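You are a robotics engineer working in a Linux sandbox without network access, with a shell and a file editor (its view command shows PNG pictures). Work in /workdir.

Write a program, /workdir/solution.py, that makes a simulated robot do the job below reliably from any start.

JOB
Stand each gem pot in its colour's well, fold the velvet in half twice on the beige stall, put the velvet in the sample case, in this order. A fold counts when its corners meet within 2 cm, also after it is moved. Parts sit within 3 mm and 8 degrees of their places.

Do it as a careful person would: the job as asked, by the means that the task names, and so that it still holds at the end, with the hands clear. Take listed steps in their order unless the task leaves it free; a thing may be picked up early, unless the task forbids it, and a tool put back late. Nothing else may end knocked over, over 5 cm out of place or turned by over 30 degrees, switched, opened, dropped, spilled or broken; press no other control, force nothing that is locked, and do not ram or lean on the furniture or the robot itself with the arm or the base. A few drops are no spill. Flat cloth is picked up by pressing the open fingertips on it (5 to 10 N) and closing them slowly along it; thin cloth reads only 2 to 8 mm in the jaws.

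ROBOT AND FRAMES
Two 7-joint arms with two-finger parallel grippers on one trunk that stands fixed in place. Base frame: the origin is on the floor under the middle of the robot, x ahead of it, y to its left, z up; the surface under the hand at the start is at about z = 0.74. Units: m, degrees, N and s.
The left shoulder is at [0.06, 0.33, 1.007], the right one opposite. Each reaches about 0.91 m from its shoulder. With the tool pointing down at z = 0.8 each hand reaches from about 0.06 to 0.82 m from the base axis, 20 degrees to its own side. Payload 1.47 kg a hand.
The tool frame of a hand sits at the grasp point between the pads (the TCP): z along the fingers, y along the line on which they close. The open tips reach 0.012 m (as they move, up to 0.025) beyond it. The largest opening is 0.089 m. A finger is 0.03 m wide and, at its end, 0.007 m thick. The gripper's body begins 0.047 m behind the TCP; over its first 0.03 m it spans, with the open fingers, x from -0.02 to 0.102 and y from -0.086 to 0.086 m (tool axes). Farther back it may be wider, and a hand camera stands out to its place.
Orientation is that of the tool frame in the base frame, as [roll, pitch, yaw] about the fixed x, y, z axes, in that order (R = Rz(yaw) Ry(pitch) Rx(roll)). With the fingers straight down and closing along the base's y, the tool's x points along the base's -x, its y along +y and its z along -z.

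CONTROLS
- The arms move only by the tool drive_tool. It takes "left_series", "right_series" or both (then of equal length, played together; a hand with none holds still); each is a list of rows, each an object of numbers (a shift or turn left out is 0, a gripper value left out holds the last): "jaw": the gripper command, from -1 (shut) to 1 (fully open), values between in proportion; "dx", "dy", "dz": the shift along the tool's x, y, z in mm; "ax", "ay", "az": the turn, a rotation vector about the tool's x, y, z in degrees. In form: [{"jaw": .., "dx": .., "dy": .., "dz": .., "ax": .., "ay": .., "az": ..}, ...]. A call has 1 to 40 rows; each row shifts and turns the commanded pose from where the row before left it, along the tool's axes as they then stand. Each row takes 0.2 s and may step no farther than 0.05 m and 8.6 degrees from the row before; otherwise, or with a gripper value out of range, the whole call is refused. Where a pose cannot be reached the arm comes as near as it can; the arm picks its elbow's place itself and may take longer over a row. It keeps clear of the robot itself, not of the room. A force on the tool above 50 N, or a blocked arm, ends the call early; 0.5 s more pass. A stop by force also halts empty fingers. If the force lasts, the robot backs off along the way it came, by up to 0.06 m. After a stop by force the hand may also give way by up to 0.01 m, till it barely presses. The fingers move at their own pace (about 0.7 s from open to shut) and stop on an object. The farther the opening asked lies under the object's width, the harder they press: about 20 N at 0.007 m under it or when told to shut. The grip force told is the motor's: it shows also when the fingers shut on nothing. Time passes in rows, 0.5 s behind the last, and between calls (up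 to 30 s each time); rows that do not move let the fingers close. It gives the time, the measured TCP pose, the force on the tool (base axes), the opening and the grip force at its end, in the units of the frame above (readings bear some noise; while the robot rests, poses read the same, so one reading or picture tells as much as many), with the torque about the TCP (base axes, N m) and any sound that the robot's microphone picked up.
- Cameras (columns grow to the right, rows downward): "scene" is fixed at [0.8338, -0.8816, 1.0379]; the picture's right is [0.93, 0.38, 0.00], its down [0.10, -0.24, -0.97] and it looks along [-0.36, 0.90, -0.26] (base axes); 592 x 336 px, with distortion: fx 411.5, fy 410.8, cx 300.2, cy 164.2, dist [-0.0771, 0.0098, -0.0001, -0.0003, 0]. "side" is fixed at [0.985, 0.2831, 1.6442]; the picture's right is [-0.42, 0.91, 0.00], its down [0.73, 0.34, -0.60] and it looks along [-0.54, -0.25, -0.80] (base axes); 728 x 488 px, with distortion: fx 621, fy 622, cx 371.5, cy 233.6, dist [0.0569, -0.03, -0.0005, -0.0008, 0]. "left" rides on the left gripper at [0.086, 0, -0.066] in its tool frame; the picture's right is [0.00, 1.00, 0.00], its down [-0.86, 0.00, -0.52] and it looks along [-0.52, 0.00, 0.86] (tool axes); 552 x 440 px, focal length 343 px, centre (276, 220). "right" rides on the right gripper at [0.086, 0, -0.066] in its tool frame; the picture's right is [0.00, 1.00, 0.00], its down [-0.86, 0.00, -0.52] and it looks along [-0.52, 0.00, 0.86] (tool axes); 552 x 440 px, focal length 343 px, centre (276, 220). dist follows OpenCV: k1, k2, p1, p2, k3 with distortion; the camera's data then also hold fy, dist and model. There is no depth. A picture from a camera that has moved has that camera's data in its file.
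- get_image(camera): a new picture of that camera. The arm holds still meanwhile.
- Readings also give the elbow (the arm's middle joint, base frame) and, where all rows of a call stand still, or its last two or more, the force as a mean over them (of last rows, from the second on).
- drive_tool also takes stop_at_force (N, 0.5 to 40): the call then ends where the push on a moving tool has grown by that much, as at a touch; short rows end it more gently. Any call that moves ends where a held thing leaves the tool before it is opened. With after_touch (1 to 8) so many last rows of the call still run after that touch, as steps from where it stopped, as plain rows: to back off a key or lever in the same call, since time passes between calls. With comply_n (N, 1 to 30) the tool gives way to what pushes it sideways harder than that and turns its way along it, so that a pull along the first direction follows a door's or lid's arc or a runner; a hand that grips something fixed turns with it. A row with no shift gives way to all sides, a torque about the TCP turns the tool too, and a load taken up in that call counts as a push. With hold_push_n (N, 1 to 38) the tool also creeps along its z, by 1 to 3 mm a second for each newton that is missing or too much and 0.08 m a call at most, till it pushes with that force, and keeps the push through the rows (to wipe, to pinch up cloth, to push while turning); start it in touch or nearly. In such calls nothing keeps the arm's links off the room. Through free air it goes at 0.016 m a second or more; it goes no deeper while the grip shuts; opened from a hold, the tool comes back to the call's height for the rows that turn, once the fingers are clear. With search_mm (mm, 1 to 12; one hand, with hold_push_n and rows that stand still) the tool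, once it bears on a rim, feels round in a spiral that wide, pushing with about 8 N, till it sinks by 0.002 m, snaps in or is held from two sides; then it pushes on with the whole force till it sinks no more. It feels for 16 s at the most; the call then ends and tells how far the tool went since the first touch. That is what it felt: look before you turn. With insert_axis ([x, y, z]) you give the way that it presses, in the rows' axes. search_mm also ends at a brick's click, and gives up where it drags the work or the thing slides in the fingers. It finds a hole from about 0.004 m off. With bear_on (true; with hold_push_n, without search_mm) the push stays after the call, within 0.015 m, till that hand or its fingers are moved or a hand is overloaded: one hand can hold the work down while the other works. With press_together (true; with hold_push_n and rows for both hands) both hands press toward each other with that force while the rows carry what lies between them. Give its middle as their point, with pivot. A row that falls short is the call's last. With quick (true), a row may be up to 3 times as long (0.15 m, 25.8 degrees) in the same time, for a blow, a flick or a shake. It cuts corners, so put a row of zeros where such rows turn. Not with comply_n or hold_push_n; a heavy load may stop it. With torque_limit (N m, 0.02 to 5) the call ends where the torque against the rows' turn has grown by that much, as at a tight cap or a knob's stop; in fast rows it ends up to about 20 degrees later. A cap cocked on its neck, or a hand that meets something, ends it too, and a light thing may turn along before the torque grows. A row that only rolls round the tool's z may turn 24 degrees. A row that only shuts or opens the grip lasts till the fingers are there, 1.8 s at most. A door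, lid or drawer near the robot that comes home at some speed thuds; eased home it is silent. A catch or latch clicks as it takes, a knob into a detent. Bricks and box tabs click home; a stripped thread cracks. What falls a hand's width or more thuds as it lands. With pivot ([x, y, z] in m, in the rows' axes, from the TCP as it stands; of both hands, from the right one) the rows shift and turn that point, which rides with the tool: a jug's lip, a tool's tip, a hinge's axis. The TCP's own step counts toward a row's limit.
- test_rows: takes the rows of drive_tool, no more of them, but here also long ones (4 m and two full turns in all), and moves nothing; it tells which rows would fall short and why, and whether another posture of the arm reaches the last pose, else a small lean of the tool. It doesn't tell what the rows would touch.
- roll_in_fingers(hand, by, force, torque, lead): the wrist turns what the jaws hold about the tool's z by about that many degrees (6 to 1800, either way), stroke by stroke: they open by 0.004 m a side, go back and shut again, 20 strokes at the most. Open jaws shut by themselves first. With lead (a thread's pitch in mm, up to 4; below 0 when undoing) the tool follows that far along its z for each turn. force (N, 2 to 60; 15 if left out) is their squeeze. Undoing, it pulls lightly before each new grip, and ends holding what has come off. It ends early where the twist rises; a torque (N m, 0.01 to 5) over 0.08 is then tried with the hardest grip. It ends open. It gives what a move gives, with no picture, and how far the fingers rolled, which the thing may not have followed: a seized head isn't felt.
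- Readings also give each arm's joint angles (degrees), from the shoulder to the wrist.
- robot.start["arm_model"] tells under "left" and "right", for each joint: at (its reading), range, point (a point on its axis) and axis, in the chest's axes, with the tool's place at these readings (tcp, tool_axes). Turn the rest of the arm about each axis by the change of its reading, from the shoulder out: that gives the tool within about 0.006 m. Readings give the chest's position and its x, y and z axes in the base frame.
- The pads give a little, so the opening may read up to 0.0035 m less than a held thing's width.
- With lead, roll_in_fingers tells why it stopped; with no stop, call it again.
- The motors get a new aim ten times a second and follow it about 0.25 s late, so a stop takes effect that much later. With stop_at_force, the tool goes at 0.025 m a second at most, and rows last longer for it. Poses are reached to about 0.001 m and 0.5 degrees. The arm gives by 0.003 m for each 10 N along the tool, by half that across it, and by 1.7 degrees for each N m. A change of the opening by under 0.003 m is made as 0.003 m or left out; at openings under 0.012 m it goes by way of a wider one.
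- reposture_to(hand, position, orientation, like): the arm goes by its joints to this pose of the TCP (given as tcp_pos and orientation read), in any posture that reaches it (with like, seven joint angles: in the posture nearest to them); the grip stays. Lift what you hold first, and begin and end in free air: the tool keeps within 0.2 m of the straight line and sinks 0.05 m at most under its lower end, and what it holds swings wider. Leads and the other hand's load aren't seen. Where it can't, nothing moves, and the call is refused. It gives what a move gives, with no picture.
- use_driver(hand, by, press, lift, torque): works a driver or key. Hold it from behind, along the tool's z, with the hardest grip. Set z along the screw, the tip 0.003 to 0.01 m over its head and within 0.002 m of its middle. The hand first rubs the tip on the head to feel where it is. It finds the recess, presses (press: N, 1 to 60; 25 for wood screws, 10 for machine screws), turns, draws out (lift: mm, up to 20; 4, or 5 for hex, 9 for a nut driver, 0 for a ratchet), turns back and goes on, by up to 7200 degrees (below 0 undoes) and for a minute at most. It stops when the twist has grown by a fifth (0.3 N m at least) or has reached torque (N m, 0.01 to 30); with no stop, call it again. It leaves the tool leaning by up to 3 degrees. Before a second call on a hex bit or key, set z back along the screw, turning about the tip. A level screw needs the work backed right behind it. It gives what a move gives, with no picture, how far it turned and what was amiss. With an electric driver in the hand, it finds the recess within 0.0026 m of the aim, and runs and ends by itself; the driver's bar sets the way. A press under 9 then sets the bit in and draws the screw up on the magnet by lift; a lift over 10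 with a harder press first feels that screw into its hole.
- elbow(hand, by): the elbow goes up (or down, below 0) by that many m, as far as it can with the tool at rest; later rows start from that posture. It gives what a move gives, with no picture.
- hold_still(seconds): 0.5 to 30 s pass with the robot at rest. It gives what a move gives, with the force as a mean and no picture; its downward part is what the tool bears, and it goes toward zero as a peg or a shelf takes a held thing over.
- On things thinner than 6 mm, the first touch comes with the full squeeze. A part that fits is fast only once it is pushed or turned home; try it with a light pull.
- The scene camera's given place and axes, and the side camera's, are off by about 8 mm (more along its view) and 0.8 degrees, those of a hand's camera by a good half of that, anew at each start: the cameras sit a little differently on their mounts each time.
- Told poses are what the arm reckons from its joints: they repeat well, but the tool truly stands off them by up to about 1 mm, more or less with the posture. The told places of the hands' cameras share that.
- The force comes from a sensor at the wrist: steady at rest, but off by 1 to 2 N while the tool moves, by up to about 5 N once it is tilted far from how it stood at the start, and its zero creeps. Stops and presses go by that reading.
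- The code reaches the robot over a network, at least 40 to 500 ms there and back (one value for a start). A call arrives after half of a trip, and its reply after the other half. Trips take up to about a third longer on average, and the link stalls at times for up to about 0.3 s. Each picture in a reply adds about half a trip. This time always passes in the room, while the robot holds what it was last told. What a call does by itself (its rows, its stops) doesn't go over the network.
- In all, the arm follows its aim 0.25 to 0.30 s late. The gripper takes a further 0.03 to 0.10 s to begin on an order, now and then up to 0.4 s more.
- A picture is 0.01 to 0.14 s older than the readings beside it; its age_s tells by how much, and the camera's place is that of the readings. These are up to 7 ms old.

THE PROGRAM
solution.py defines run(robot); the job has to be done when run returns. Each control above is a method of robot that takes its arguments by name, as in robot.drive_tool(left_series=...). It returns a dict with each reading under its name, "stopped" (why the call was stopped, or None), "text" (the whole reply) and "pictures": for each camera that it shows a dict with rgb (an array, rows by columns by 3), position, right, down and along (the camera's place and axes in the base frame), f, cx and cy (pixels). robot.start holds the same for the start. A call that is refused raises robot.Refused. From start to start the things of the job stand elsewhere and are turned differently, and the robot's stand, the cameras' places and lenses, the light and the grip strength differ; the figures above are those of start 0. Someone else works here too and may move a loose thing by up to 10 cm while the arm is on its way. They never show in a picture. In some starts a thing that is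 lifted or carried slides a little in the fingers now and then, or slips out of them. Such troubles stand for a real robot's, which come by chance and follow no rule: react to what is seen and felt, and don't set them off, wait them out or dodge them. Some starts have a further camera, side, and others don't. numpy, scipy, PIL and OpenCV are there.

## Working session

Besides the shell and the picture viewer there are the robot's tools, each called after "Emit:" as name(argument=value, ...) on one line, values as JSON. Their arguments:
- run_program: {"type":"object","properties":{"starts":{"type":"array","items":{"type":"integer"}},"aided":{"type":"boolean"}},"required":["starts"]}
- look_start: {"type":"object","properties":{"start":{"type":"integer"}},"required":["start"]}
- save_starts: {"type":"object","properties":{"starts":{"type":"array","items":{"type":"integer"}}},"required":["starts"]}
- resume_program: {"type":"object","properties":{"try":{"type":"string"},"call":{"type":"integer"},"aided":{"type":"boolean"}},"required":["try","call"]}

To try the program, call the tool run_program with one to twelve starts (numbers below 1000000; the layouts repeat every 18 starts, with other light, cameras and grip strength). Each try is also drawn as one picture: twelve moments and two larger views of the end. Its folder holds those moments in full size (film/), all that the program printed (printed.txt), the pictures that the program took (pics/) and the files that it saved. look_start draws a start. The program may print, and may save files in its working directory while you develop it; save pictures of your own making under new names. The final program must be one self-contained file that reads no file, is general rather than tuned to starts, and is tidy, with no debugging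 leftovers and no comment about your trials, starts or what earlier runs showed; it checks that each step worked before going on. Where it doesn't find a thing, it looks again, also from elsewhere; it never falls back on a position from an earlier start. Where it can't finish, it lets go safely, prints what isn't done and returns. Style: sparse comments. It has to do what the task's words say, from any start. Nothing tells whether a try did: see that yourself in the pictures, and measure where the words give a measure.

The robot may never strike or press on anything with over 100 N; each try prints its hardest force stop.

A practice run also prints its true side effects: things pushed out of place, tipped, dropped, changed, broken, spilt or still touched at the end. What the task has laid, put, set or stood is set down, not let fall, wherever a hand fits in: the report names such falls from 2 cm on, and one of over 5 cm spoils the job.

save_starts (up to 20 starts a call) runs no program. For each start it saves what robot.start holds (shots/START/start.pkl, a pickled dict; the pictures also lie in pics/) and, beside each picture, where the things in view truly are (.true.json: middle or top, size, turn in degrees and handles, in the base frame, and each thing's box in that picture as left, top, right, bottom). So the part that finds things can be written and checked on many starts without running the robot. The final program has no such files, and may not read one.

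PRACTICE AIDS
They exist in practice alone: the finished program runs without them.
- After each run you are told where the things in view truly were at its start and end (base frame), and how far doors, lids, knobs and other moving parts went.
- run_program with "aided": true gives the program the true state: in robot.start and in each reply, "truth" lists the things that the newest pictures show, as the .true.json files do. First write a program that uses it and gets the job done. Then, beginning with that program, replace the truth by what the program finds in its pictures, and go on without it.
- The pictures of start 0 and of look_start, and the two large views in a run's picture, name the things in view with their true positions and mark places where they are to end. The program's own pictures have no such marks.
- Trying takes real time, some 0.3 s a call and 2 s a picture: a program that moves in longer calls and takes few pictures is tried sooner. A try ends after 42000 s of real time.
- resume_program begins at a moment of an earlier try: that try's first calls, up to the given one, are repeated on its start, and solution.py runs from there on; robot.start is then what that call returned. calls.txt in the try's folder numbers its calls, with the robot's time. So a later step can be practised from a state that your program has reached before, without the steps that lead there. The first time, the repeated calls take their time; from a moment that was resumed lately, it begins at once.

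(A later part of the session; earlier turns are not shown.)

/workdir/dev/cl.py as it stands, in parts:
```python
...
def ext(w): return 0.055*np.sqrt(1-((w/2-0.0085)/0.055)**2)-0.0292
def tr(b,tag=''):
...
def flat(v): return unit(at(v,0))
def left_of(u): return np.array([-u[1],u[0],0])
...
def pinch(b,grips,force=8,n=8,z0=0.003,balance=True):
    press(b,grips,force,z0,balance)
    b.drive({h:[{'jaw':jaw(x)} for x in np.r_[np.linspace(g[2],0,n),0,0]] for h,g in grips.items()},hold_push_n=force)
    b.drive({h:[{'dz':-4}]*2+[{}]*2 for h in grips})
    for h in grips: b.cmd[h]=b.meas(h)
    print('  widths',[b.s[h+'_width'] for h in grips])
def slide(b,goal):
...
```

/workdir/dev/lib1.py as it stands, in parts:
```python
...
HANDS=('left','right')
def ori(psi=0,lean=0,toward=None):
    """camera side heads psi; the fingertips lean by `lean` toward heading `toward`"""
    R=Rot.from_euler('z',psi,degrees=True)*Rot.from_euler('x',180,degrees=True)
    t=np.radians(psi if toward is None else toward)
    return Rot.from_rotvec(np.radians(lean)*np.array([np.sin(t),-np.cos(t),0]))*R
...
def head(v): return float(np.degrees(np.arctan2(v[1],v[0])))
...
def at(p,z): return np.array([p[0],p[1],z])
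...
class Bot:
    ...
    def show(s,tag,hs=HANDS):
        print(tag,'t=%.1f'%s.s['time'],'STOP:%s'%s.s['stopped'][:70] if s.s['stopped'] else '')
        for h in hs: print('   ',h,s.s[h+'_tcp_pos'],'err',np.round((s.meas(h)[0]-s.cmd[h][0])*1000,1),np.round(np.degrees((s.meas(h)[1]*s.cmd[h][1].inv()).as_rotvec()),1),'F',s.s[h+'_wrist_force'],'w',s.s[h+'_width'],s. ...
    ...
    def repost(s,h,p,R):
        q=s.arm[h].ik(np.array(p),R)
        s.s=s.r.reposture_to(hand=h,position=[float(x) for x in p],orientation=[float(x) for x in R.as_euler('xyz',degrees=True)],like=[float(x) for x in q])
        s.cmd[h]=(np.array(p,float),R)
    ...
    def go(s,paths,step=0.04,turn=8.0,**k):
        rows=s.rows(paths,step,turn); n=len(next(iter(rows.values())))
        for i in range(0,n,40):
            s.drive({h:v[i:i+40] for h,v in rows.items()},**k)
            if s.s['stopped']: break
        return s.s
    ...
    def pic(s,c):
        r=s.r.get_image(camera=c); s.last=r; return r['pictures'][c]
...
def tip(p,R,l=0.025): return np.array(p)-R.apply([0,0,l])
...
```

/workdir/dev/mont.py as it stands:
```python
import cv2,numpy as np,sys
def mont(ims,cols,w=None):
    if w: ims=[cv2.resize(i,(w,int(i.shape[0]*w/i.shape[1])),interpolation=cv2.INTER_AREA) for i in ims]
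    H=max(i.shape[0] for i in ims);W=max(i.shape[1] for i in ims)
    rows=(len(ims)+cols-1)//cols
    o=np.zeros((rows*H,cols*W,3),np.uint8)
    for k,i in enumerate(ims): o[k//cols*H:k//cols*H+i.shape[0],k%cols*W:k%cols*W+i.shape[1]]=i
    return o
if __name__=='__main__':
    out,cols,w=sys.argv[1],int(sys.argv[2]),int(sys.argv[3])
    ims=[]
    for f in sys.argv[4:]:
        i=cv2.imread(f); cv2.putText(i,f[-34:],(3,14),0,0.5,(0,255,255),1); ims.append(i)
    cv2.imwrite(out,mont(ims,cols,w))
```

Emit:
run_program(starts=[7,25,43,61], aided=true)

```text
start 7: the program ran to its end; ended at 49 s after 22 calls; force stops 0; side effects: none; picture: runs/015_start7/film.png
truly, at the start (base frame, m): red gem pot middle [0.553, -0.074, 0.757], turned -138.0 degrees; yellow gem pot middle [0.466, -0.109, 0.757], turned 13.0 degrees; green gem pot middle [0.491, -0.2, 0.757], turned -8.0 degrees; blue gem pot middle [0.371, -0.101, 0.757], turned 75.0 degrees; black gem pot middle [0.612, -0.198, 0.757], turned -77.0 degrees; velvet middle [0.481, 0.211, 0.74], its own corners [[0.383, 0.426, 0.741], [0.272, 0.122, 0.741], [0.573, 0.006, 0.741], [0.684, 0.309, 0.741]], 100% lying open; beige stall top [0.585, -0.04, 0.74], turned -90.0 degrees; sample case top [0.48, -0.355, 0.746], turned -90.0 degrees; sample case middle [0.448, -0.355, 0.755], turned -90.0 degrees
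truly, at the end (base frame, m): red gem pot middle [0.553, -0.074, 0.757], turned -138.0 degrees; yellow gem pot middle [0.466, -0.109, 0.757], turned 13.0 degrees; green gem pot middle [0.491, -0.2, 0.757], turned -8.0 degrees; blue gem pot middle [0.371, -0.101, 0.757], turned 75.0 degrees; black gem pot middle [0.612, -0.198, 0.757], turned -77.0 degrees; velvet middle [0.472, 0.153, 0.743], its own corners [[0.387, 0.314, 0.741], [0.407, -0.009, 0.741], [0.48, -0.005, 0.745], [0.476, 0.304, 0.743]], 44% lying open; beige stall top [0.585, -0.04, 0.74], turned -90.0 degrees; sample case top [0.48, -0.355, 0.746], turned -90.0 degrees; sample case middle [0.448, -0.355, 0.755], turned -90.0 degrees; bracelet roll middle [0.87, 0.35, 0.776], turned -89.0 degrees; bracelet roll middle [0.87, -0.04, 0.776], turned -91.0 degrees
  T before [[383,426,1],[272,122,1],[573,6,1],[684,309,1]] 0.742 1.0 
  T slid [[390,286,1],[387,-37,1],[710,-44,1],[708,280,1]] 0.742 1.0 
{'left': 0.042, 'right': 0.027} {'left': 0, 'right': 35}
  widths [0.0019, 0.0016]
  T arc [[438,311,1],[408,-11,1],[688,-42,3],[700,265,1]] 0.765 0.9 
  T arc [[435,312,1],[410,-11,1],[508,-21,70],[537,284,47]] 0.82 0.48 
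laid t=41.9 
    left [0.4705, 0.2663, 0.775] err [ 0.9 -0.9  0. ] [-0.1  0.2  0. ] F [0.0, -1.0, 0.1] w 0.0019 27.4 [ 10.  11.  -1. 140.   1.  29.  99.]
    right [0.4369, 0.0139, 0.7715] err [ 1.2 -0.2  1. ] [-0.5  0.1  0. ] F [1.4, -0.2, -0.3] w 0.0016 28.0 [102.  35. -54. 135. -28.   6. 175.]
  T opened [[409,316,1],[402,-7,1],[476,-9,6],[499,298,3]] 0.759 0.45 
  T fold1 [[387,314,1],[407,-9,1],[480,-5,5],[476,304,3]] 0.759 0.44

start 25: the program ran to its end; ended at 57 s after 23 calls; force stops 0; side effects: none; picture: runs/015_start25/film.png
truly, at the start (base frame, m): red gem pot middle [0.553, -0.074, 0.757], turned -138.0 degrees; yellow gem pot middle [0.466, -0.109, 0.757], turned 13.0 degrees; green gem pot middle [0.491, -0.2, 0.757], turned -8.0 degrees; blue gem pot middle [0.371, -0.101, 0.757], turned 75.0 degrees; black gem pot middle [0.612, -0.199, 0.757], turned -77.0 degrees; velvet middle [0.481, 0.211, 0.74], its own corners [[0.383, 0.426, 0.741], [0.272, 0.122, 0.741], [0.573, 0.005, 0.741], [0.684, 0.309, 0.741]], 100% lying open; beige stall top [0.585, -0.04, 0.74], turned -90.0 degrees; sample case top [0.48, -0.355, 0.746], turned -90.0 degrees; sample case middle [0.448, -0.355, 0.755], turned -90.0 degrees
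truly, at the end (base frame, m): red gem pot middle [0.553, -0.074, 0.757], turned -138.0 degrees; yellow gem pot middle [0.466, -0.109, 0.757], turned 13.0 degrees; green gem pot middle [0.491, -0.2, 0.757], turned -8.0 degrees; blue gem pot middle [0.371, -0.101, 0.757], turned 75.0 degrees; black gem pot middle [0.612, -0.199, 0.757], turned -77.0 degrees; velvet middle [0.478, 0.159, 0.743], its own corners [[0.366, 0.306, 0.741], [0.433, -0.01, 0.741], [0.457, -0.005, 0.749], [0.472, 0.304, 0.744]], 48% lying open; beige stall top [0.585, -0.04, 0.74], turned -90.0 degrees; sample case top [0.48, -0.355, 0.746], turned -90.0 degrees; sample case middle [0.448, -0.355, 0.755], turned -90.0 degrees; bracelet roll middle [0.87, -0.04, 0.776], turned -91.0 degrees; bracelet roll middle [0.87, 0.35, 0.776], turned -89.0 degrees
  T before [[383,426,1],[272,122,1],[573,5,1],[684,309,1]] 0.742 1.0 
  T slid [[390,287,1],[389,-35,1],[711,-43,1],[710,281,1]] 0.742 1.0 
{'left': 0.027, 'right': 0.013} {'left': 0, 'right': 35}
  widths [0.002, 0.002]
  T arc [[422,305,1],[411,-18,1],[689,-31,1],[701,272,1]] 0.756 0.93 
  T arc [[408,306,1],[420,-18,1],[509,-13,65],[527,287,56]] 0.819 0.51 
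laid t=49.2 
    left [0.4465, 0.2795, 0.7761] err [-0.5 -0.9  1.1] [-0.2  0.2 -0.1] F [-0.2, -0.3, 0.1] w 0.002 23.2 [  8.   7.  -1. 146.   1.  28.  97.]
    right [0.4432, -0.0046, 0.7697] err [ 0.  -0.5 -0.8] [-0.1 -0.3 -0.2] F [-1.4, 0.8, -0.1] w 0.002 22.7 [102.  37. -58. 140. -30.  -4. 176.]
  T opened [[366,306,1],[433,-10,1],[457,-5,9],[463,299,6]] 0.757 0.48 
  T fold1 [[366,306,1],[433,-10,1],[457,-5,9],[472,304,4]] 0.757 0.48

start 43: the program ran to its end; ended at 51 s after 21 calls; force stops 0; side effects: none; picture: runs/015_start43/film.png
truly, at the start (base frame, m): red gem pot middle [0.553, -0.074, 0.757], turned -138.0 degrees; yellow gem pot middle [0.466, -0.109, 0.757], turned 13.0 degrees; green gem pot middle [0.491, -0.2, 0.757], turned -8.0 degrees; blue gem pot middle [0.371, -0.101, 0.757], turned 75.0 degrees; black gem pot middle [0.612, -0.199, 0.757], turned -77.0 degrees; velvet middle [0.481, 0.211, 0.74], its own corners [[0.383, 0.426, 0.741], [0.272, 0.122, 0.741], [0.573, 0.005, 0.741], [0.684, 0.309, 0.741]], 100% lying open; beige stall top [0.585, -0.04, 0.74], turned -90.0 degrees; sample case top [0.48, -0.355, 0.746], turned -90.0 degrees; sample case middle [0.448, -0.355, 0.755], turned -90.0 degrees
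truly, at the end (base frame, m): red gem pot middle [0.553, -0.074, 0.757], turned -138.0 degrees; yellow gem pot middle [0.466, -0.109, 0.757], turned 13.0 degrees; green gem pot middle [0.491, -0.2, 0.757], turned -8.0 degrees; blue gem pot middle [0.371, -0.101, 0.757], turned 75.0 degrees; black gem pot middle [0.612, -0.199, 0.757], turned -77.0 degrees; velvet middle [0.488, 0.122, 0.742], its own corners [[0.403, 0.287, 0.741], [0.408, -0.036, 0.741], [0.424, -0.028, 0.757], [0.423, 0.276, 0.752]], 51% lying open; beige stall top [0.585, -0.04, 0.74], turned -90.0 degrees; sample case top [0.48, -0.355, 0.746], turned -90.0 degrees; sample case middle [0.448, -0.355, 0.755], turned -90.0 degrees; bracelet roll middle [0.87, -0.04, 0.776], turned -91.0 degrees; bracelet roll middle [0.87, 0.35, 0.776], turned -89.0 degrees
  T before [[383,426,1],[272,122,1],[573,5,1],[684,309,1]] 0.742 1.0 
  T slid [[392,288,1],[388,-35,1],[711,-44,1],[711,280,1]] 0.742 1.0 
{'left': 0.027, 'right': 0.027} {'left': 0, 'right': 35}
  widths [0.0017, 0.002]
  T arc [[407,287,1],[406,-36,1],[690,-37,3],[690,275,0]] 0.756 0.93 
  T arc [[407,287,1],[407,-36,1],[506,-31,70],[510,271,58]] 0.822 0.53 
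laid t=43.6 
    left [0.4455, 0.2586, 0.7757] err [ 0.5 -1.4  0.7] [ 0.   0.3 -0.1] F [0.0, -0.3, -0.1] w 0.0017 28.4 [ 11.   8.  -0. 145.   0.  28. 100.]
    right [0.4314, -0.0085, 0.7716] err [0.7 0.5 1.1] [ 0.2  0.4 -0.2] F [-0.3, 0.3, 0.1] w 0.002 11.9 [105.  35. -59. 141. -27.  -2. 174.]
  T opened [[405,288,1],[408,-35,1],[425,-28,17],[449,272,12]] 0.759 0.51 
  T fold1 [[403,287,1],[408,-36,1],[424,-28,17],[423,276,12]] 0.757 0.51

start 61: the program ran to its end; ended at 60 s after 23 calls; force stops 0; side effects: none; picture: runs/015_start61/film.png
truly, at the start (base frame, m): red gem pot middle [0.553, -0.074, 0.757], turned -138.0 degrees; yellow gem pot middle [0.466, -0.109, 0.757], turned 13.0 degrees; green gem pot middle [0.491, -0.2, 0.757], turned -8.0 degrees; blue gem pot middle [0.371, -0.101, 0.757], turned 75.0 degrees; black gem pot middle [0.612, -0.199, 0.757], turned -77.0 degrees; velvet middle [0.481, 0.211, 0.74], its own corners [[0.383, 0.426, 0.741], [0.272, 0.122, 0.741], [0.573, 0.005, 0.741], [0.684, 0.309, 0.741]], 100% lying open; beige stall top [0.585, -0.04, 0.74], turned -90.0 degrees; sample case top [0.48, -0.355, 0.746], turned -90.0 degrees; sample case middle [0.448, -0.355, 0.755], turned -90.0 degrees
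truly, at the end (base frame, m): red gem pot middle [0.553, -0.074, 0.757], turned -138.0 degrees; yellow gem pot middle [0.466, -0.109, 0.757], turned 13.0 degrees; green gem pot middle [0.491, -0.2, 0.757], turned -8.0 degrees; blue gem pot middle [0.371, -0.101, 0.757], turned 75.0 degrees; black gem pot middle [0.612, -0.199, 0.757], turned -77.0 degrees; velvet middle [0.51, 0.111, 0.743], its own corners [[0.409, 0.289, 0.741], [0.403, -0.034, 0.741], [0.432, -0.032, 0.757], [0.653, 0.177, 0.741]], 59% lying open; beige stall top [0.585, -0.04, 0.74], turned -90.0 degrees; sample case top [0.48, -0.355, 0.746], turned -90.0 degrees; sample case middle [0.448, -0.355, 0.755], turned -90.0 degrees; bracelet roll middle [0.87, -0.04, 0.776], turned -91.0 degrees; bracelet roll middle [0.87, 0.35, 0.776], turned -89.0 degrees
  T before [[383,426,1],[272,122,1],[573,5,1],[684,309,1]] 0.742 1.0 
  T slid [[391,288,1],[389,-35,1],[712,-42,1],[709,282,1]] 0.742 1.0 
{'left': 0.013, 'right': 0.013} {'left': 0, 'right': 35}
  widths [0.0, 0.002]
  T arc [[407,289,1],[405,-34,1],[689,-38,3],[708,280,1]] 0.756 0.97 
  T arc [[409,289,1],[404,-34,1],[504,-32,70],[691,181,1]] 0.822 0.68 
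laid t=51.4 
    left [0.4476, 0.2747, 0.7752] err [ 0.8 -0.7  0.2] [-0.2  0.3 -0.1] F [0.2, -0.2, 0.1] w 0.0 20.2 [  8.   8.   0. 145.   0.  28.  98.]
    right [0.4282, -0.0208, 0.7712] err [0.3 0.6 0.7] [ 0.1 -0.1 -0.1] F [0.1, -0.5, 0.1] w 0.002 28.0 [107.  36. -62. 143. -30.  -4. 176.]
  T opened [[409,289,1],[403,-34,1],[432,-32,17],[653,177,1]] 0.776 0.59 
  T fold1 [[409,289,1],[403,-34,1],[432,-32,17],[653,177,1]] 0.776 0.59
```

```bash
cd /workdir; python3 dev/mont.py dev/m.png 4 400 $(ls runs/015*/pics/*.png | grep -v /000_)
```

```text
(no output)
```

View /workdir/dev/m.png

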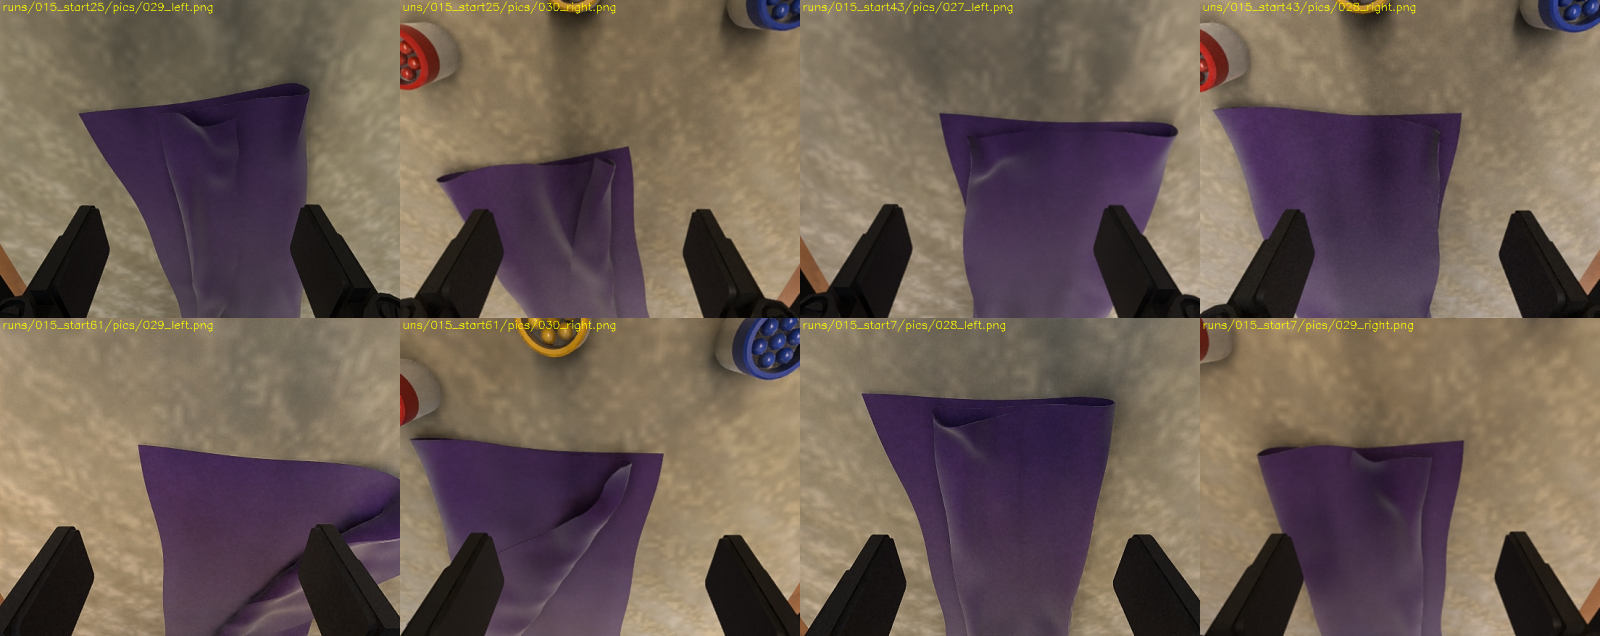

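```bash
cd /workdir && ls && ls dev runs && cat dev/lib1.py | cut -c1-220
```

```text
dev
pics
runs
shots
solution.py
start0
dev:
cl.py
e1.py
e10.py
e2.py
e3.py
e4.py
e5.py
e6.py
e7.py
e8.py
e9.py
hand.png
lib0.py
lib1.py
m.png
mont.py
side.png
t.py
v.sh

runs:
002_start8
003_start8
004_start12
005_start12
006_start12
006_start9
007_start102
007_start12
007_start30
007_start48
007_start66
007_start84
008_start12
009_start12
010_start12
011_start12
012_start12
013_start12
014_start7
015_start25
015_start43
015_start61
015_start7
import numpy as np, cv2, pickle, time
from scipy.spatial.transform import Rotation as Rot
HANDS=('left','right')
def ori(psi=0,lean=0,toward=None):
    """camera side heads psi; the fingertips lean by `lean` toward heading `toward`"""
    R=Rot.from_euler('z',psi,degrees=True)*Rot.from_euler('x',180,degrees=True)
    t=np.radians(psi if toward is None else toward)
    return Rot.from_rotvec(np.radians(lean)*np.array([np.sin(t),-np.cos(t),0]))*R
def jaw(w): return float(np.clip(w/0.089*2-1,-1,1))
def head(v): return float(np.degrees(np.arctan2(v[1],v[0])))
def unit(v): v=np.asarray(v,float); return v/np.linalg.norm(v)
def at(p,z): return np.array([p[0],p[1],z])
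class Arm:
    def __init__(s,m,chest):
        s.q0=np.radians(m['at']); s.lim=np.radians(m['range']); s.pt=np.array(m['point'])+chest
        s.ax=np.array([unit(a) for a in m['axis']]); s.tcp=np.array(m['tcp'])+chest; s.R0=np.array(m['tool_axes']).T
        s.sh=s.pt[0]
    def fk(s,q):
        R=np.eye(3); t=np.zeros(3); P=[];A=[]
        Rs=Rot.from_rotvec(s.ax*(q-s.q0)[:,None]).as_matrix()
        for i in range(7):
            P.append(R@s.pt[i]+t); A.append(R@s.ax[i])
            t=t+R@(s.pt[i]-Rs[i]@s.pt[i]); R=R@Rs[i]
        return R@s.tcp+t,R@s.R0,np.array(P),np.array(A)
    def ik(s,p,R):
        R=R.as_matrix(); w=p-0.25*R[:,2]-s.sh; h=np.arctan2(w[1],w[0]); sg=s.ax[0][2]
        q=np.array([sg*h,0.2,0,2.0,0,0.9,0]); R1=s.fk(q)[1]; a=s.fk(q)[3][6]
        q[6]=np.arctan2(np.cross(R1[:,0],R[:,0])@a,R1[:,0]@R[:,0])
        for it in range(60):
            p1,R1,P,A=s.fk(q)
            e=np.r_[p-p1,0.3*Rot.from_matrix(R@R1.T).as_rotvec(),-0.1*q[2]]
            if np.linalg.norm(e)<1e-4: return np.degrees(q)
            J=np.vstack([np.cross(A,p1-P).T,0.3*A.T,0.1*np.eye(7)[2]])
            d=np.linalg.solve(J.T@J+1e-4*np.eye(7),J.T@e); d*=min(1,0.4/np.abs(d).max())
            q=np.clip(q+d,s.lim[:,0]+0.05,s.lim[:,1]-0.05)
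class Bot:
    def __init__(s,robot):
        s.r=robot; s.s=robot.start
        s.arm={h:Arm(AM[h],np.array([0,0,1.007])) for h in HANDS}
        if 'left_tcp_pos' not in s.s: s.s=robot.hold_still(seconds=0.5)
        s.cmd={h:s.meas(h) for h in HANDS}
    def meas(s,h): return np.array(s.s[h+'_tcp_pos']),Rot.from_euler('xyz',s.s[h+'_orientation'],degrees=True)
    def pose(s,h): return s.cmd[h]
    def show(s,tag,hs=HANDS):
        print(tag,'t=%.1f'%s.s['time'],'STOP:%s'%s.s['stopped'][:70] if s.s['stopped'] else '')
        for h in hs: print('   ',h,s.s[h+'_tcp_pos'],'err',np.round((s.meas(h)[0]-s.cmd[h][0])*1000,1),np.round(np.degrees((s.meas(h)[1]*s.cmd[h][1].inv()).as_rotvec()),1),'F',s.s[h+'_wrist_force'],'w',s.s[h+'_width'],s.
    def drive(s,rows,**k):
        s.s=s.r.drive_tool(**{h+'_series':v for h,v in rows.items()},**k)
        for h in rows:
            if s.s['stopped'] or 'hold_push_n' in k: s.cmd[h]=s.meas(h); continue
            p,R=s.cmd[h]
            for r in rows[h]:
                p=p+R.apply([r.get(a,0)/1000 for a in ('dx','dy','dz')]); R=R*Rot.from_rotvec([r.get(a,0) for a in ('ax','ay','az')],degrees=True)
            s.cmd[h]=(p,R)
        return s.s
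    def repost(s,h,p,R):
        q=s.arm[h].ik(np.array(p),R)
        s.s=s.r.reposture_to(hand=h,position=[float(x) for x in p],orientation=[float(x) for x in R.as_euler('xyz',degrees=True)],like=[float(x) for x in q])
        s.cmd[h]=(np.array(p,float),R)
    def rows(s,paths,step=0.04,turn=8.0):
        cur={h:s.pose(h) for h in paths}; out={h:[] for h in paths}
        for i in range(len(next(iter(paths.values())))):
            n=1
            for h in paths:
                p,R=paths[h][i][:2]
                n=max(n,int(np.ceil(np.linalg.norm(np.array(p)-cur[h][0])/step)),int(np.ceil(np.degrees((cur[h][1].inv()*R).magnitude())/turn)))
            for h in paths:
                w=paths[h][i]; p0,R0=cur[h]; d=(np.array(w[0])-p0)/n; rv=(R0.inv()*w[1]).as_rotvec()/n
                for k in range(n):
                    t=(R0*Rot.from_rotvec(rv*k)).inv().apply(d)*1000
                    r=dict(zip(('dx','dy','dz','ax','ay','az'),map(float,[*t,*np.degrees(rv)])))
                    if len(w)>2 and w[2] is not None: r['jaw']=jaw(w[2])
                    out[h].append(r)
                cur[h]=(np.array(w[0],float),w[1])
        return out
    def go(s,paths,step=0.04,turn=8.0,**k):
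        rows=s.rows(paths,step,turn); n=len(next(iter(rows.values())))
        for i in range(0,n,40):
            s.drive({h:v[i:i+40] for h,v in rows.items()},**k)
            if s.s['stopped']: break
        return s.s
    def move(s,h,p,R,w=None,**k): return s.go({h:[(p,R,w)]},**k)
    def pic(s,c):
        r=s.r.get_image(camera=c); s.last=r; return r['pictures'][c]
    def truth(s,c='side',name='velvet'):
        s.pic(c)
        for t in s.last.get('truth',[]):
            if t['name']==name:
                print('   TRUTH',t['own_corners'],t['top_z'],t['lies_open']); return np.array(t['own_corners'])
def tip(p,R,l=0.025): return np.array(p)-R.apply([0,0,l])
AM={'left': {'at': [31.61, -6.3, -2.73, 119.11, -0.33, 67.18, -151.04], 'range': [[-175.0, 175.0], [-116.0, 118.0], [-175.0, 175.0], [-3.0, 181.0], [-175.0, 175.0], [-95.0, 178.0], [-175.0, 175.0]], 'point': [[0.06, 0.33
```

```bash
cd /workdir && cat dev/cl.py && cat dev/e10.py && cat dev/e8.py dev/e9.py && cat dev/v.sh
```

```text
import itertools
Z=0.74
def ext(w): return 0.055*np.sqrt(1-((w/2-0.0085)/0.055)**2)-0.0292
def tr(b,tag=''):
    T=[t for t in b.s.get('truth',[]) if t['name']=='velvet']
    for c in ('scene','right','left'):
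        if not T: b.pic(c); T=[t for t in b.last.get('truth',[]) if t['name']=='velvet']
    t=T[0]; c=np.array(t['own_corners']); b.mid=np.array(t['centre'])
    d=lambda i,j:int(np.linalg.norm(c[i]-c[j])*1000+.5)
    sp=max(d(i,j) for i,j in itertools.combinations(range(4),2))
    if tag is not None: print('  T',tag,str(np.round((c-[0,0,.74])*1000).astype(int).tolist()).replace(' ',''),t['top_z'],t['lies_open'],'spread %d'%sp if sp<100 else '')
    return c
def flat(v): return unit(at(v,0))
def left_of(u): return np.array([-u[1],u[0],0])
def press(b,grips,force=8,z0=0.003,balance=True):
    b.go({h:[(tip(at(p,Z+z0+.04),R,ext(w)),R,w),(tip(at(p,Z+z0+.012),R,ext(w)),R,w),(tip(at(p,Z+z0+.012),R,ext(w)),R,w)] for h,(p,R,w) in grips.items()},step=0.03)
    M0={h:np.array(b.s[h+'_moment']) for h in grips}
    for h in grips: b.cmd[h]=b.meas(h)
    b.go({h:[(tip(at(p,Z+z0),R,ext(w)),R,w)] for h,(p,R,w) in grips.items()},step=0.006)
    turn={h:0. for h in grips}
    for it in range(4):
        b.drive({h:[{'ax':turn[h]/2}]*2+[{}]*4 for h in grips},hold_push_n=force)
        for h,(p,R,w) in grips.items():
            k=(np.array(b.s[h+'_moment'])-M0[h])@R.apply([1,0,0])/(force*(w/2+0.003))
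            turn[h]=float(0.8*np.clip(k,-1,1)) if abs(k)>0.45 and balance else 0.
        if not any(turn.values()): break
def pinch(b,grips,force=8,n=8,z0=0.003,balance=True):
    press(b,grips,force,z0,balance)
    b.drive({h:[{'jaw':jaw(x)} for x in np.r_[np.linspace(g[2],0,n),0,0]] for h,g in grips.items()},hold_push_n=force)
    b.drive({h:[{'dz':-4}]*2+[{}]*2 for h in grips})
    for h in grips: b.cmd[h]=b.meas(h)
    print('  widths',[b.s[h+'_width'] for h in grips])
def slide(b,goal):
    c=tr(b,'before'); mid=at(c.mean(0),0); A,B,C,D=c
    ang=head(C+D-A-B+Rot.from_euler('z',-90,degrees=True).apply(A+D-B-C))
    d=at(goal,0)-mid; g=mid+0.08*unit(d); turn=Rot.from_euler('z',-ang,degrees=True)
    psi=(head(d)+90)%180-90; w=0.085; h='left'
    b.repost(h,at(g,0.83),ori(psi))
    press(b,{h:(g,ori(psi),w)},6)
    z=b.cmd[h][0][2]
    b.go({h:[(at(at(goal,0)+turn.apply(g-mid),z),turn*b.cmd[h][1])]},step=0.01,turn=2,hold_push_n=6)
    b.drive({h:[{'dz':-15}]*4+[{}]}); b.cmd[h]=b.meas(h); tr(b,'slid')
def brush(b,ends,R,u,z=0.006,back=0.075,on=0.012):
    b.go({h:[(at(b.cmd[h][0],0.805),R[h]),(at(ends[h]-back*u,0.805),R[h],0.0),(at(ends[h]-back*u,0.80),R[h],0.0)] for h in ends},step=0.02)
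    b.go({h:[(at(ends[h]-back*u,Z+0.0255+z),R[h]),(at(ends[h]+on*u,Z+0.0255+z),R[h])] for h in ends},step=0.008)
    b.go({h:[(at(ends[h]+on*u,0.80),R[h]),(at(ends[h],0.83),R[h],0.089)] for h in ends},step=0.02)

def arc(g,t,s,z1=0.010):
    D=np.linalg.norm((t-g)[:2]); r=0.03
    up=np.hypot(D/2,r)-np.hypot(D*(s-.5),r)
    return at(g+(t-g)*s,Z+0.008+(z1-0.008)*s+up)
def release(b,t,psi,lean,u,z1=0.010,W=0.05,sweep=0.045):
    paths={}
    for h in t:
        R=ori(psi[h],lean[h],head(-u)); sn=np.sin(np.radians(lean[h])); P=[]
        for w in (0.013,0.013): P.append((tip(at(t[h],Z+z1+sn*w/2),R,ext(w)),R,w))
        for w in np.linspace(0.02,W,6):
            p=at(t[h]+u*(w/2-0.004),Z+z1+sn*w/2); P.append((tip(p,R,ext(w)),R,w))
        for k in np.linspace(0,1,8)[1:]: P.append((tip(p+k*sweep*u,R,ext(W)),R,W))
        paths[h]=P
    b.go({h:P[:8] for h,P in paths.items()}); tr(b,'opened')
    b.go({h:P[8:] for h,P in paths.items()})
    b.go({h:[(b.cmd[h][0]+[0,0,.04],b.cmd[h][1]),(at(t[h],0.83),ori(psi[h]),0.089)] for h in t},step=0.02)
def fold1(b,n={'left':0.025,'right':0.025},w=0.04,e=0.002,lean={'left':0,'right':35}):
    A,B,C,D=tr(b,None)
    v=flat(D-C); u=left_of(v); m=w/2+e; sg={'left':1,'right':-1}
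    g={h:c+m*u-sg[h]*n[h]*v for h,c in (('left',D),('right',C))}
    psi={h:head(sg[h]*v) for h in HANDS}
    for h in HANDS: b.repost(h,at(g[h],0.83),ori(psi[h]))
    pinch(b,{h:(g[h],ori(psi[h]),w) for h in HANDS})
    def pt(h,s):
        R=ori(psi[h],lean[h]*max(0,2*s-1),head(-u)); return tip(arc(g[h],t[h],s),R),R
    for a,c in ((0,.75),(.75,1)):
        A,B,C,D=tr(b,'arc'); v=flat(A-B); u=left_of(v)
        t={h:c-0.038*u-sg[h]*n[h]*v for h,c in (('left',A),('right',B))}
        b.go({h:[pt(h,s) for s in np.linspace(a,c,int((c-a)*28)+1)[1:]] for h in HANDS})
    b.show('laid')
    release(b,t,psi,lean,u); tr(b,'fold1')
def run(robot):
    b=Bot(robot); rng=np.random.default_rng(int(robot.start['pictures']['scene']['rgb'].sum()))
    slide(b,[0.55,0.12])
    n={h:float(rng.choice([0.013,0.027,0.042])) for h in HANDS}; lean=dict(zip(HANDS,map(int,rng.permutation([0,35])))); print(n,lean)
    fold1(b,n,lean=lean); b.pic('left'); b.pic('right')
def run(robot):
    b=Bot(robot); t0=time.time()
    A,B,C,D=tr(b)
    b.drive({h:[{'dz':-20}]*3 for h in HANDS})
    b.repost('right',[0.52,-0.04,0.88],ori(-60,20,120)); b.drive({'right':[{'jaw':1}]})
    u=unit(B-A); v=np.array([-u[1],u[0],0]); w=0.04; m=w/2+0.002; n=0.07
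    g=A+m*u+n*v; psi=head(v); h='left'
    b.repost(h,at(g,0.83),ori(psi))
    pinch(b,{h:(g,ori(psi),w)},z0=0.744)
    b.pic('left'); b.pic('right'); A,B,C,D=tr(b)
    t=B-(m+0.012)*u+n*v
    def pt(s):
        R=ori(psi,30*s,head(-u))
        return tip(at(g+(t-g)*s,0.754+0.11*np.sin(np.pi*s)),R),R
    for a,c in ((0,.25),(.25,.5),(.5,1)):
        b.go({h:[pt(s) for s in np.linspace(a,c,13)[1:]]}); b.pic('left'); b.pic('right'); tr(b)
    b.go({h:[(pt(1)[0]+[0,0,x/2*np.sin(np.radians(30))],pt(1)[1],x) for x in np.linspace(0.015,0.06,5)]})
    b.go({h:[(b.cmd[h][0]-b.cmd[h][1].apply([0,0,0.08]),b.cmd[h][1])]},step=0.02); b.pic('left'); b.pic('right'); tr(b)
def run(robot):
    b=Bot(robot)
    A,B,C,D=tr(b)
    b.repost('left',[0.56,0.24,0.90],ori(35,20,-145)); b.drive({'left':[{'jaw':1}]}); b.pic('left')
    h='right'; R=ori(0); w=0.06; g=np.array([0.385,0.185-0.03+w/2,0])
    b.repost(h,at(g,0.85),R); b.pic('right')
    b.go({h:[(at(g,0.80),R,w)]}); b.go({h:[(at(g,0.771),R,w)]},step=0.006)
    b.drive({h:[{}]*6},hold_push_n=6); b.show('press',[h]); b.pic('right'); tr(b)
    n=10
    b.drive({h:[{'jaw':jaw(x),'dy':w/2/n*1000} for x in np.linspace(w,0,n+1)[1:]]+[{}]*2},hold_push_n=6); b.show('shut',[h])
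    b.drive({h:[{'dz':-4}]*2+[{}]*2}); b.cmd[h]=b.meas(h); g=b.cmd[h][0]
    b.pic('left'); b.pic('right'); tr(b)
    b.move(h,at(g-[0,0.1,0],0.96),R,step=0.02); b.pic('left'); b.pic('right'); tr(b); b.show('up',[h])
    t=np.array([0.43,-0.355,0])
    b.move(h,at(t-[0,0.1,0],0.96),R,step=0.03); b.pic('scene')
    b.go({h:[(at(t+[0,y,0],z),R) for y,z in ((-0.09,0.92),(-0.04,0.90),(0.02,0.85))]},step=0.015); b.pic('right'); tr(b)
    b.go({h:[(at(t+[0,y,0],z),R) for y,z in ((0.045,0.81),(0.055,0.778))]},step=0.015); b.pic('right'); tr(b)
    b.drive({h:[{'jaw':jaw(x)} for x in np.linspace(0.02,0.07,5)]})
    b.move(h,at(t+[0,0.055,0],0.9),R,0.089,step=0.02); b.pic('scene'); b.pic('right'); tr(b)
#!/bin/bash
# usage: v.sh rundir [cols width skip]
d=$(ls -d runs/$1* | head -1); 
python3 dev/mont.py dev/m.png ${2:-5} ${3:-380} $(ls $d/pics/*.png | grep -v /000_ | tail -n +${4:-1})
```

View /workdir/start0/pics/000_side.png

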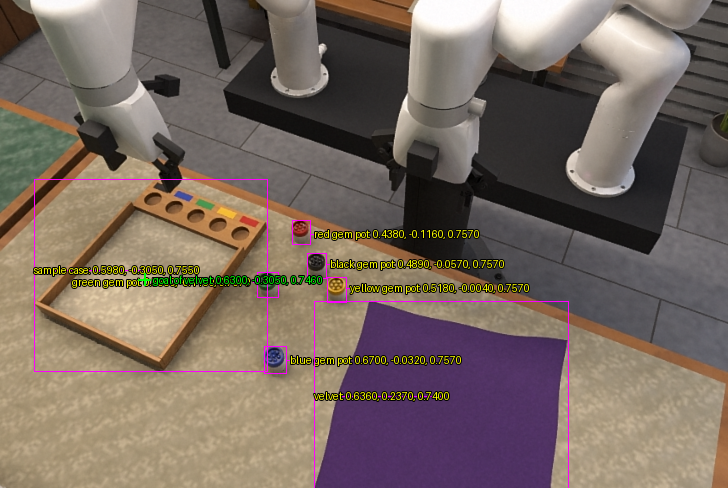

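```bash
cd /workdir && ls runs/015_start43 runs/015_start43/* runs/011_start12/pics shots/0 shots/0/pics && cat runs/015_start43/printed.txt && cat shots/0/pics/000_side.true.json | head -c 3500
```

```text
runs/015_start43/calls.txt
runs/015_start43/film.png
runs/015_start43/printed.txt
runs/015_start43/solution.py

runs/011_start12/pics:
059_left.json
059_left.png
060_right.json
060_right.png
062_left.json
062_left.png
063_right.json
063_right.png
066_left.json
066_left.png
067_right.json
067_right.png
069_left.json
069_left.png
070_right.json
070_right.png
074_left.json
074_left.png
075_right.json
075_right.png

runs/015_start43:
calls.txt
film
film.png
pics
printed.txt
solution.py

runs/015_start43/film:
00_0s.png
01_6s.png
02_6s.png
03_11s.png
04_21s.png
05_27s.png
06_27s.png
07_35s.png
08_42s.png
09_48s.png
10_48s.png
11_51s.png

runs/015_start43/pics:
000_left.json
000_left.png
000_right.json
000_right.png
000_scene.json
000_scene.png
000_side.json
000_side.png
027_left.json
027_left.png
028_right.json
028_right.png

shots/0:
pics
start.pkl

shots/0/pics:
000_left.json
000_left.png
000_left.true.json
000_right.json
000_right.png
000_right.true.json
000_scene.json
000_scene.png
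000_scene.true.json
000_side.json
000_side.png
000_side.true.json
  T before [[383,426,1],[272,122,1],[573,5,1],[684,309,1]] 0.742 1.0 
  T slid [[392,288,1],[388,-35,1],[711,-44,1],[711,280,1]] 0.742 1.0 
{'left': 0.027, 'right': 0.027} {'left': 0, 'right': 35}
  widths [0.0017, 0.002]
  T arc [[407,287,1],[406,-36,1],[690,-37,3],[690,275,0]] 0.756 0.93 
  T arc [[407,287,1],[407,-36,1],[506,-31,70],[510,271,58]] 0.822 0.53 
laid t=43.6 
    left [0.4455, 0.2586, 0.7757] err [ 0.5 -1.4  0.7] [ 0.   0.3 -0.1] F [0.0, -0.3, -0.1] w 0.0017 28.4 [ 11.   8.  -0. 145.   0.  28. 100.]
    right [0.4314, -0.0085, 0.7716] err [0.7 0.5 1.1] [ 0.2  0.4 -0.2] F [-0.3, 0.3, 0.1] w 0.002 11.9 [105.  35. -59. 141. -27.  -2. 174.]
  T opened [[405,288,1],[408,-35,1],[425,-28,17],[449,272,12]] 0.759 0.51 
  T fold1 [[403,287,1],[408,-36,1],[424,-28,17],[423,276,12]] 0.757 0.51 
{"time_s": 0.0, "things": [{"name": "red gem pot", "centre": [0.438, -0.116, 0.757], "size": [0.03, 0.03, 0.034], "yaw": 13.0, "tilt": 0, "foot_top_z": [0.74, 0.773], "box": [292, 220, 310, 244]}, {"name": "yellow gem pot", "centre": [0.518, -0.004, 0.757], "size": [0.03, 0.03, 0.034], "yaw": 174.0, "tilt": 0, "foot_top_z": [0.74, 0.773], "box": [327, 277, 346, 302]}, {"name": "green gem pot", "centre": [0.558, -0.113, 0.757], "size": [0.03, 0.03, 0.034], "yaw": 95.0, "tilt": 0, "foot_top_z": [0.74, 0.773], "box": [257, 272, 278, 297]}, {"name": "blue gem pot", "centre": [0.67, -0.032, 0.757], "size": [0.03, 0.03, 0.034], "yaw": -133.0, "tilt": 0, "foot_top_z": [0.74, 0.773], "box": [264, 346, 286, 373]}, {"name": "black gem pot", "centre": [0.489, -0.057, 0.757], "size": [0.03, 0.03, 0.034], "yaw": 158.0, "tilt": 0, "foot_top_z": [0.74, 0.773], "box": [307, 253, 326, 278]}, {"name": "velvet", "centre": [0.636, 0.237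, 0.74], "corners": [[0.823, 0.112, 0.742], [0.755, 0.428, 0.741], [0.438, 0.367, 0.741], [0.506, 0.05, 0.741]], "top_z": 0.742, "own_corners": [[0.438, 0.367, 0.741], [0.506, 0.05, 0.741], [0.823, 0.112, 0.742], [0.755, 0.428, 0.741]], "lies_open": 1.0, "box": [314, 301, 568, 490]}, {"name": "beige stall", "top": [0.735, 0.01, 0.74], "size": [1.21, 0.69], "yaw": -90.0}, {"name": "sample case", "top": [0.63, -0.305, 0.746], "size": [0.226, 0.226], "yaw": -90.0}, {"name": "sample case", "centre": [0.598, -0.305, 0.755], "size": [0.242, 0.306, 0.03], "yaw": -90.0, "tilt": 0, "foot_top_z": [0.74, 0.77], "box": [34, 179, 267, 371]}]}
```

```bash
cd /workdir && cat > dev/e11.py <<'EOF'
def drape(b,n=0.022,w=0.04,e=0.010,slack=0.0,xb=0.39,keep=True):
    A,B,C,D=tr(b,None)
    v=flat(A-B); u=-left_of(v); m=w/2+e; sg={'left':1,'right':-1}
    g={h:c+m*u-sg[h]*n*v for h,c in (('left',A),('right',B))}
    psi={h:head(sg[h]*v) for h in HANDS}; R={h:ori(psi[h]) for h in HANDS}
    for h in HANDS: b.repost(h,at(g[h],0.83),R[h])
    pinch(b,{h:(g[h],R[h],w) for h in HANDS}); tr(b,'pinched')
    b.pic('left'); b.pic('right')
    Lh=0.323-w-e; mid=(g['left']+g['right'])/2; half=np.linalg.norm(g['left']-g['right'])/2-slack/2
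    def path(pts,**k): b.go({h:[(tip(at(mid+(x-mid[0])*u+sg[h]*half*v,Z+z),R[h]),R[h]) for x,z in pts] for h in HANDS},**k)
    path([(mid[0]+0.02,0.08),(xb,Lh+0.015),(xb,Lh+0.015)],step=0.025); tr(b,'hung'); b.show('hung'); b.pic('scene')
    path([(xb+0.04,Lh-0.015),(xb+0.19,Lh-0.16)],step=0.015); A,B,C,D=tr(b,'half'); b.pic('scene'); b.pic('left')
    p0={h:b.cmd[h][0]+R[h].apply([0,0,.025]) for h in HANDS}
    for s in (0.6,1.0):
        v=flat(D-C); u=-left_of(v)
        t={h:at((C+D)/2+(w+e-0.004)*u+sg[h]*half*v,Z+0.007) for h in HANDS}
        b.go({h:[(tip(p0[h]+s*(t[h]-p0[h]),R[h]),R[h])] for h in HANDS},step=0.012)
        A,B,C,D=tr(b,'down')
    b.pic('left'); b.pic('right'); print(t)
    b.go({h:[(tip(t[h]-keep*u*(x/2-0.003),R[h],ext(x)),R[h],x) for x in np.r_[0.013,np.linspace(0.013,w+.01,7)]] for h in HANDS}); tr(b,'opened')
    b.go({h:[(b.cmd[h][0]+[0,0,.03],R[h]),(at(t[h],0.83),R[h],0.089)] for h in t},step=0.02); tr(b,'fold1')
def run(robot):
    b=Bot(robot); rng=np.random.default_rng(int(robot.start['pictures']['scene']['rgb'].sum()))
    slide(b,[0.55,0.12])
    k=dict(n=float(rng.choice([0.015,0.027])),e=float(rng.choice([0.004,0.012])),slack=float(rng.choice([0,0.004]))); print(k)
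    drape(b,**k); b.pic('left'); b.pic('right')
EOF
cat dev/lib1.py dev/cl.py dev/e11.py > solution.py
```

```text
(no output)
```

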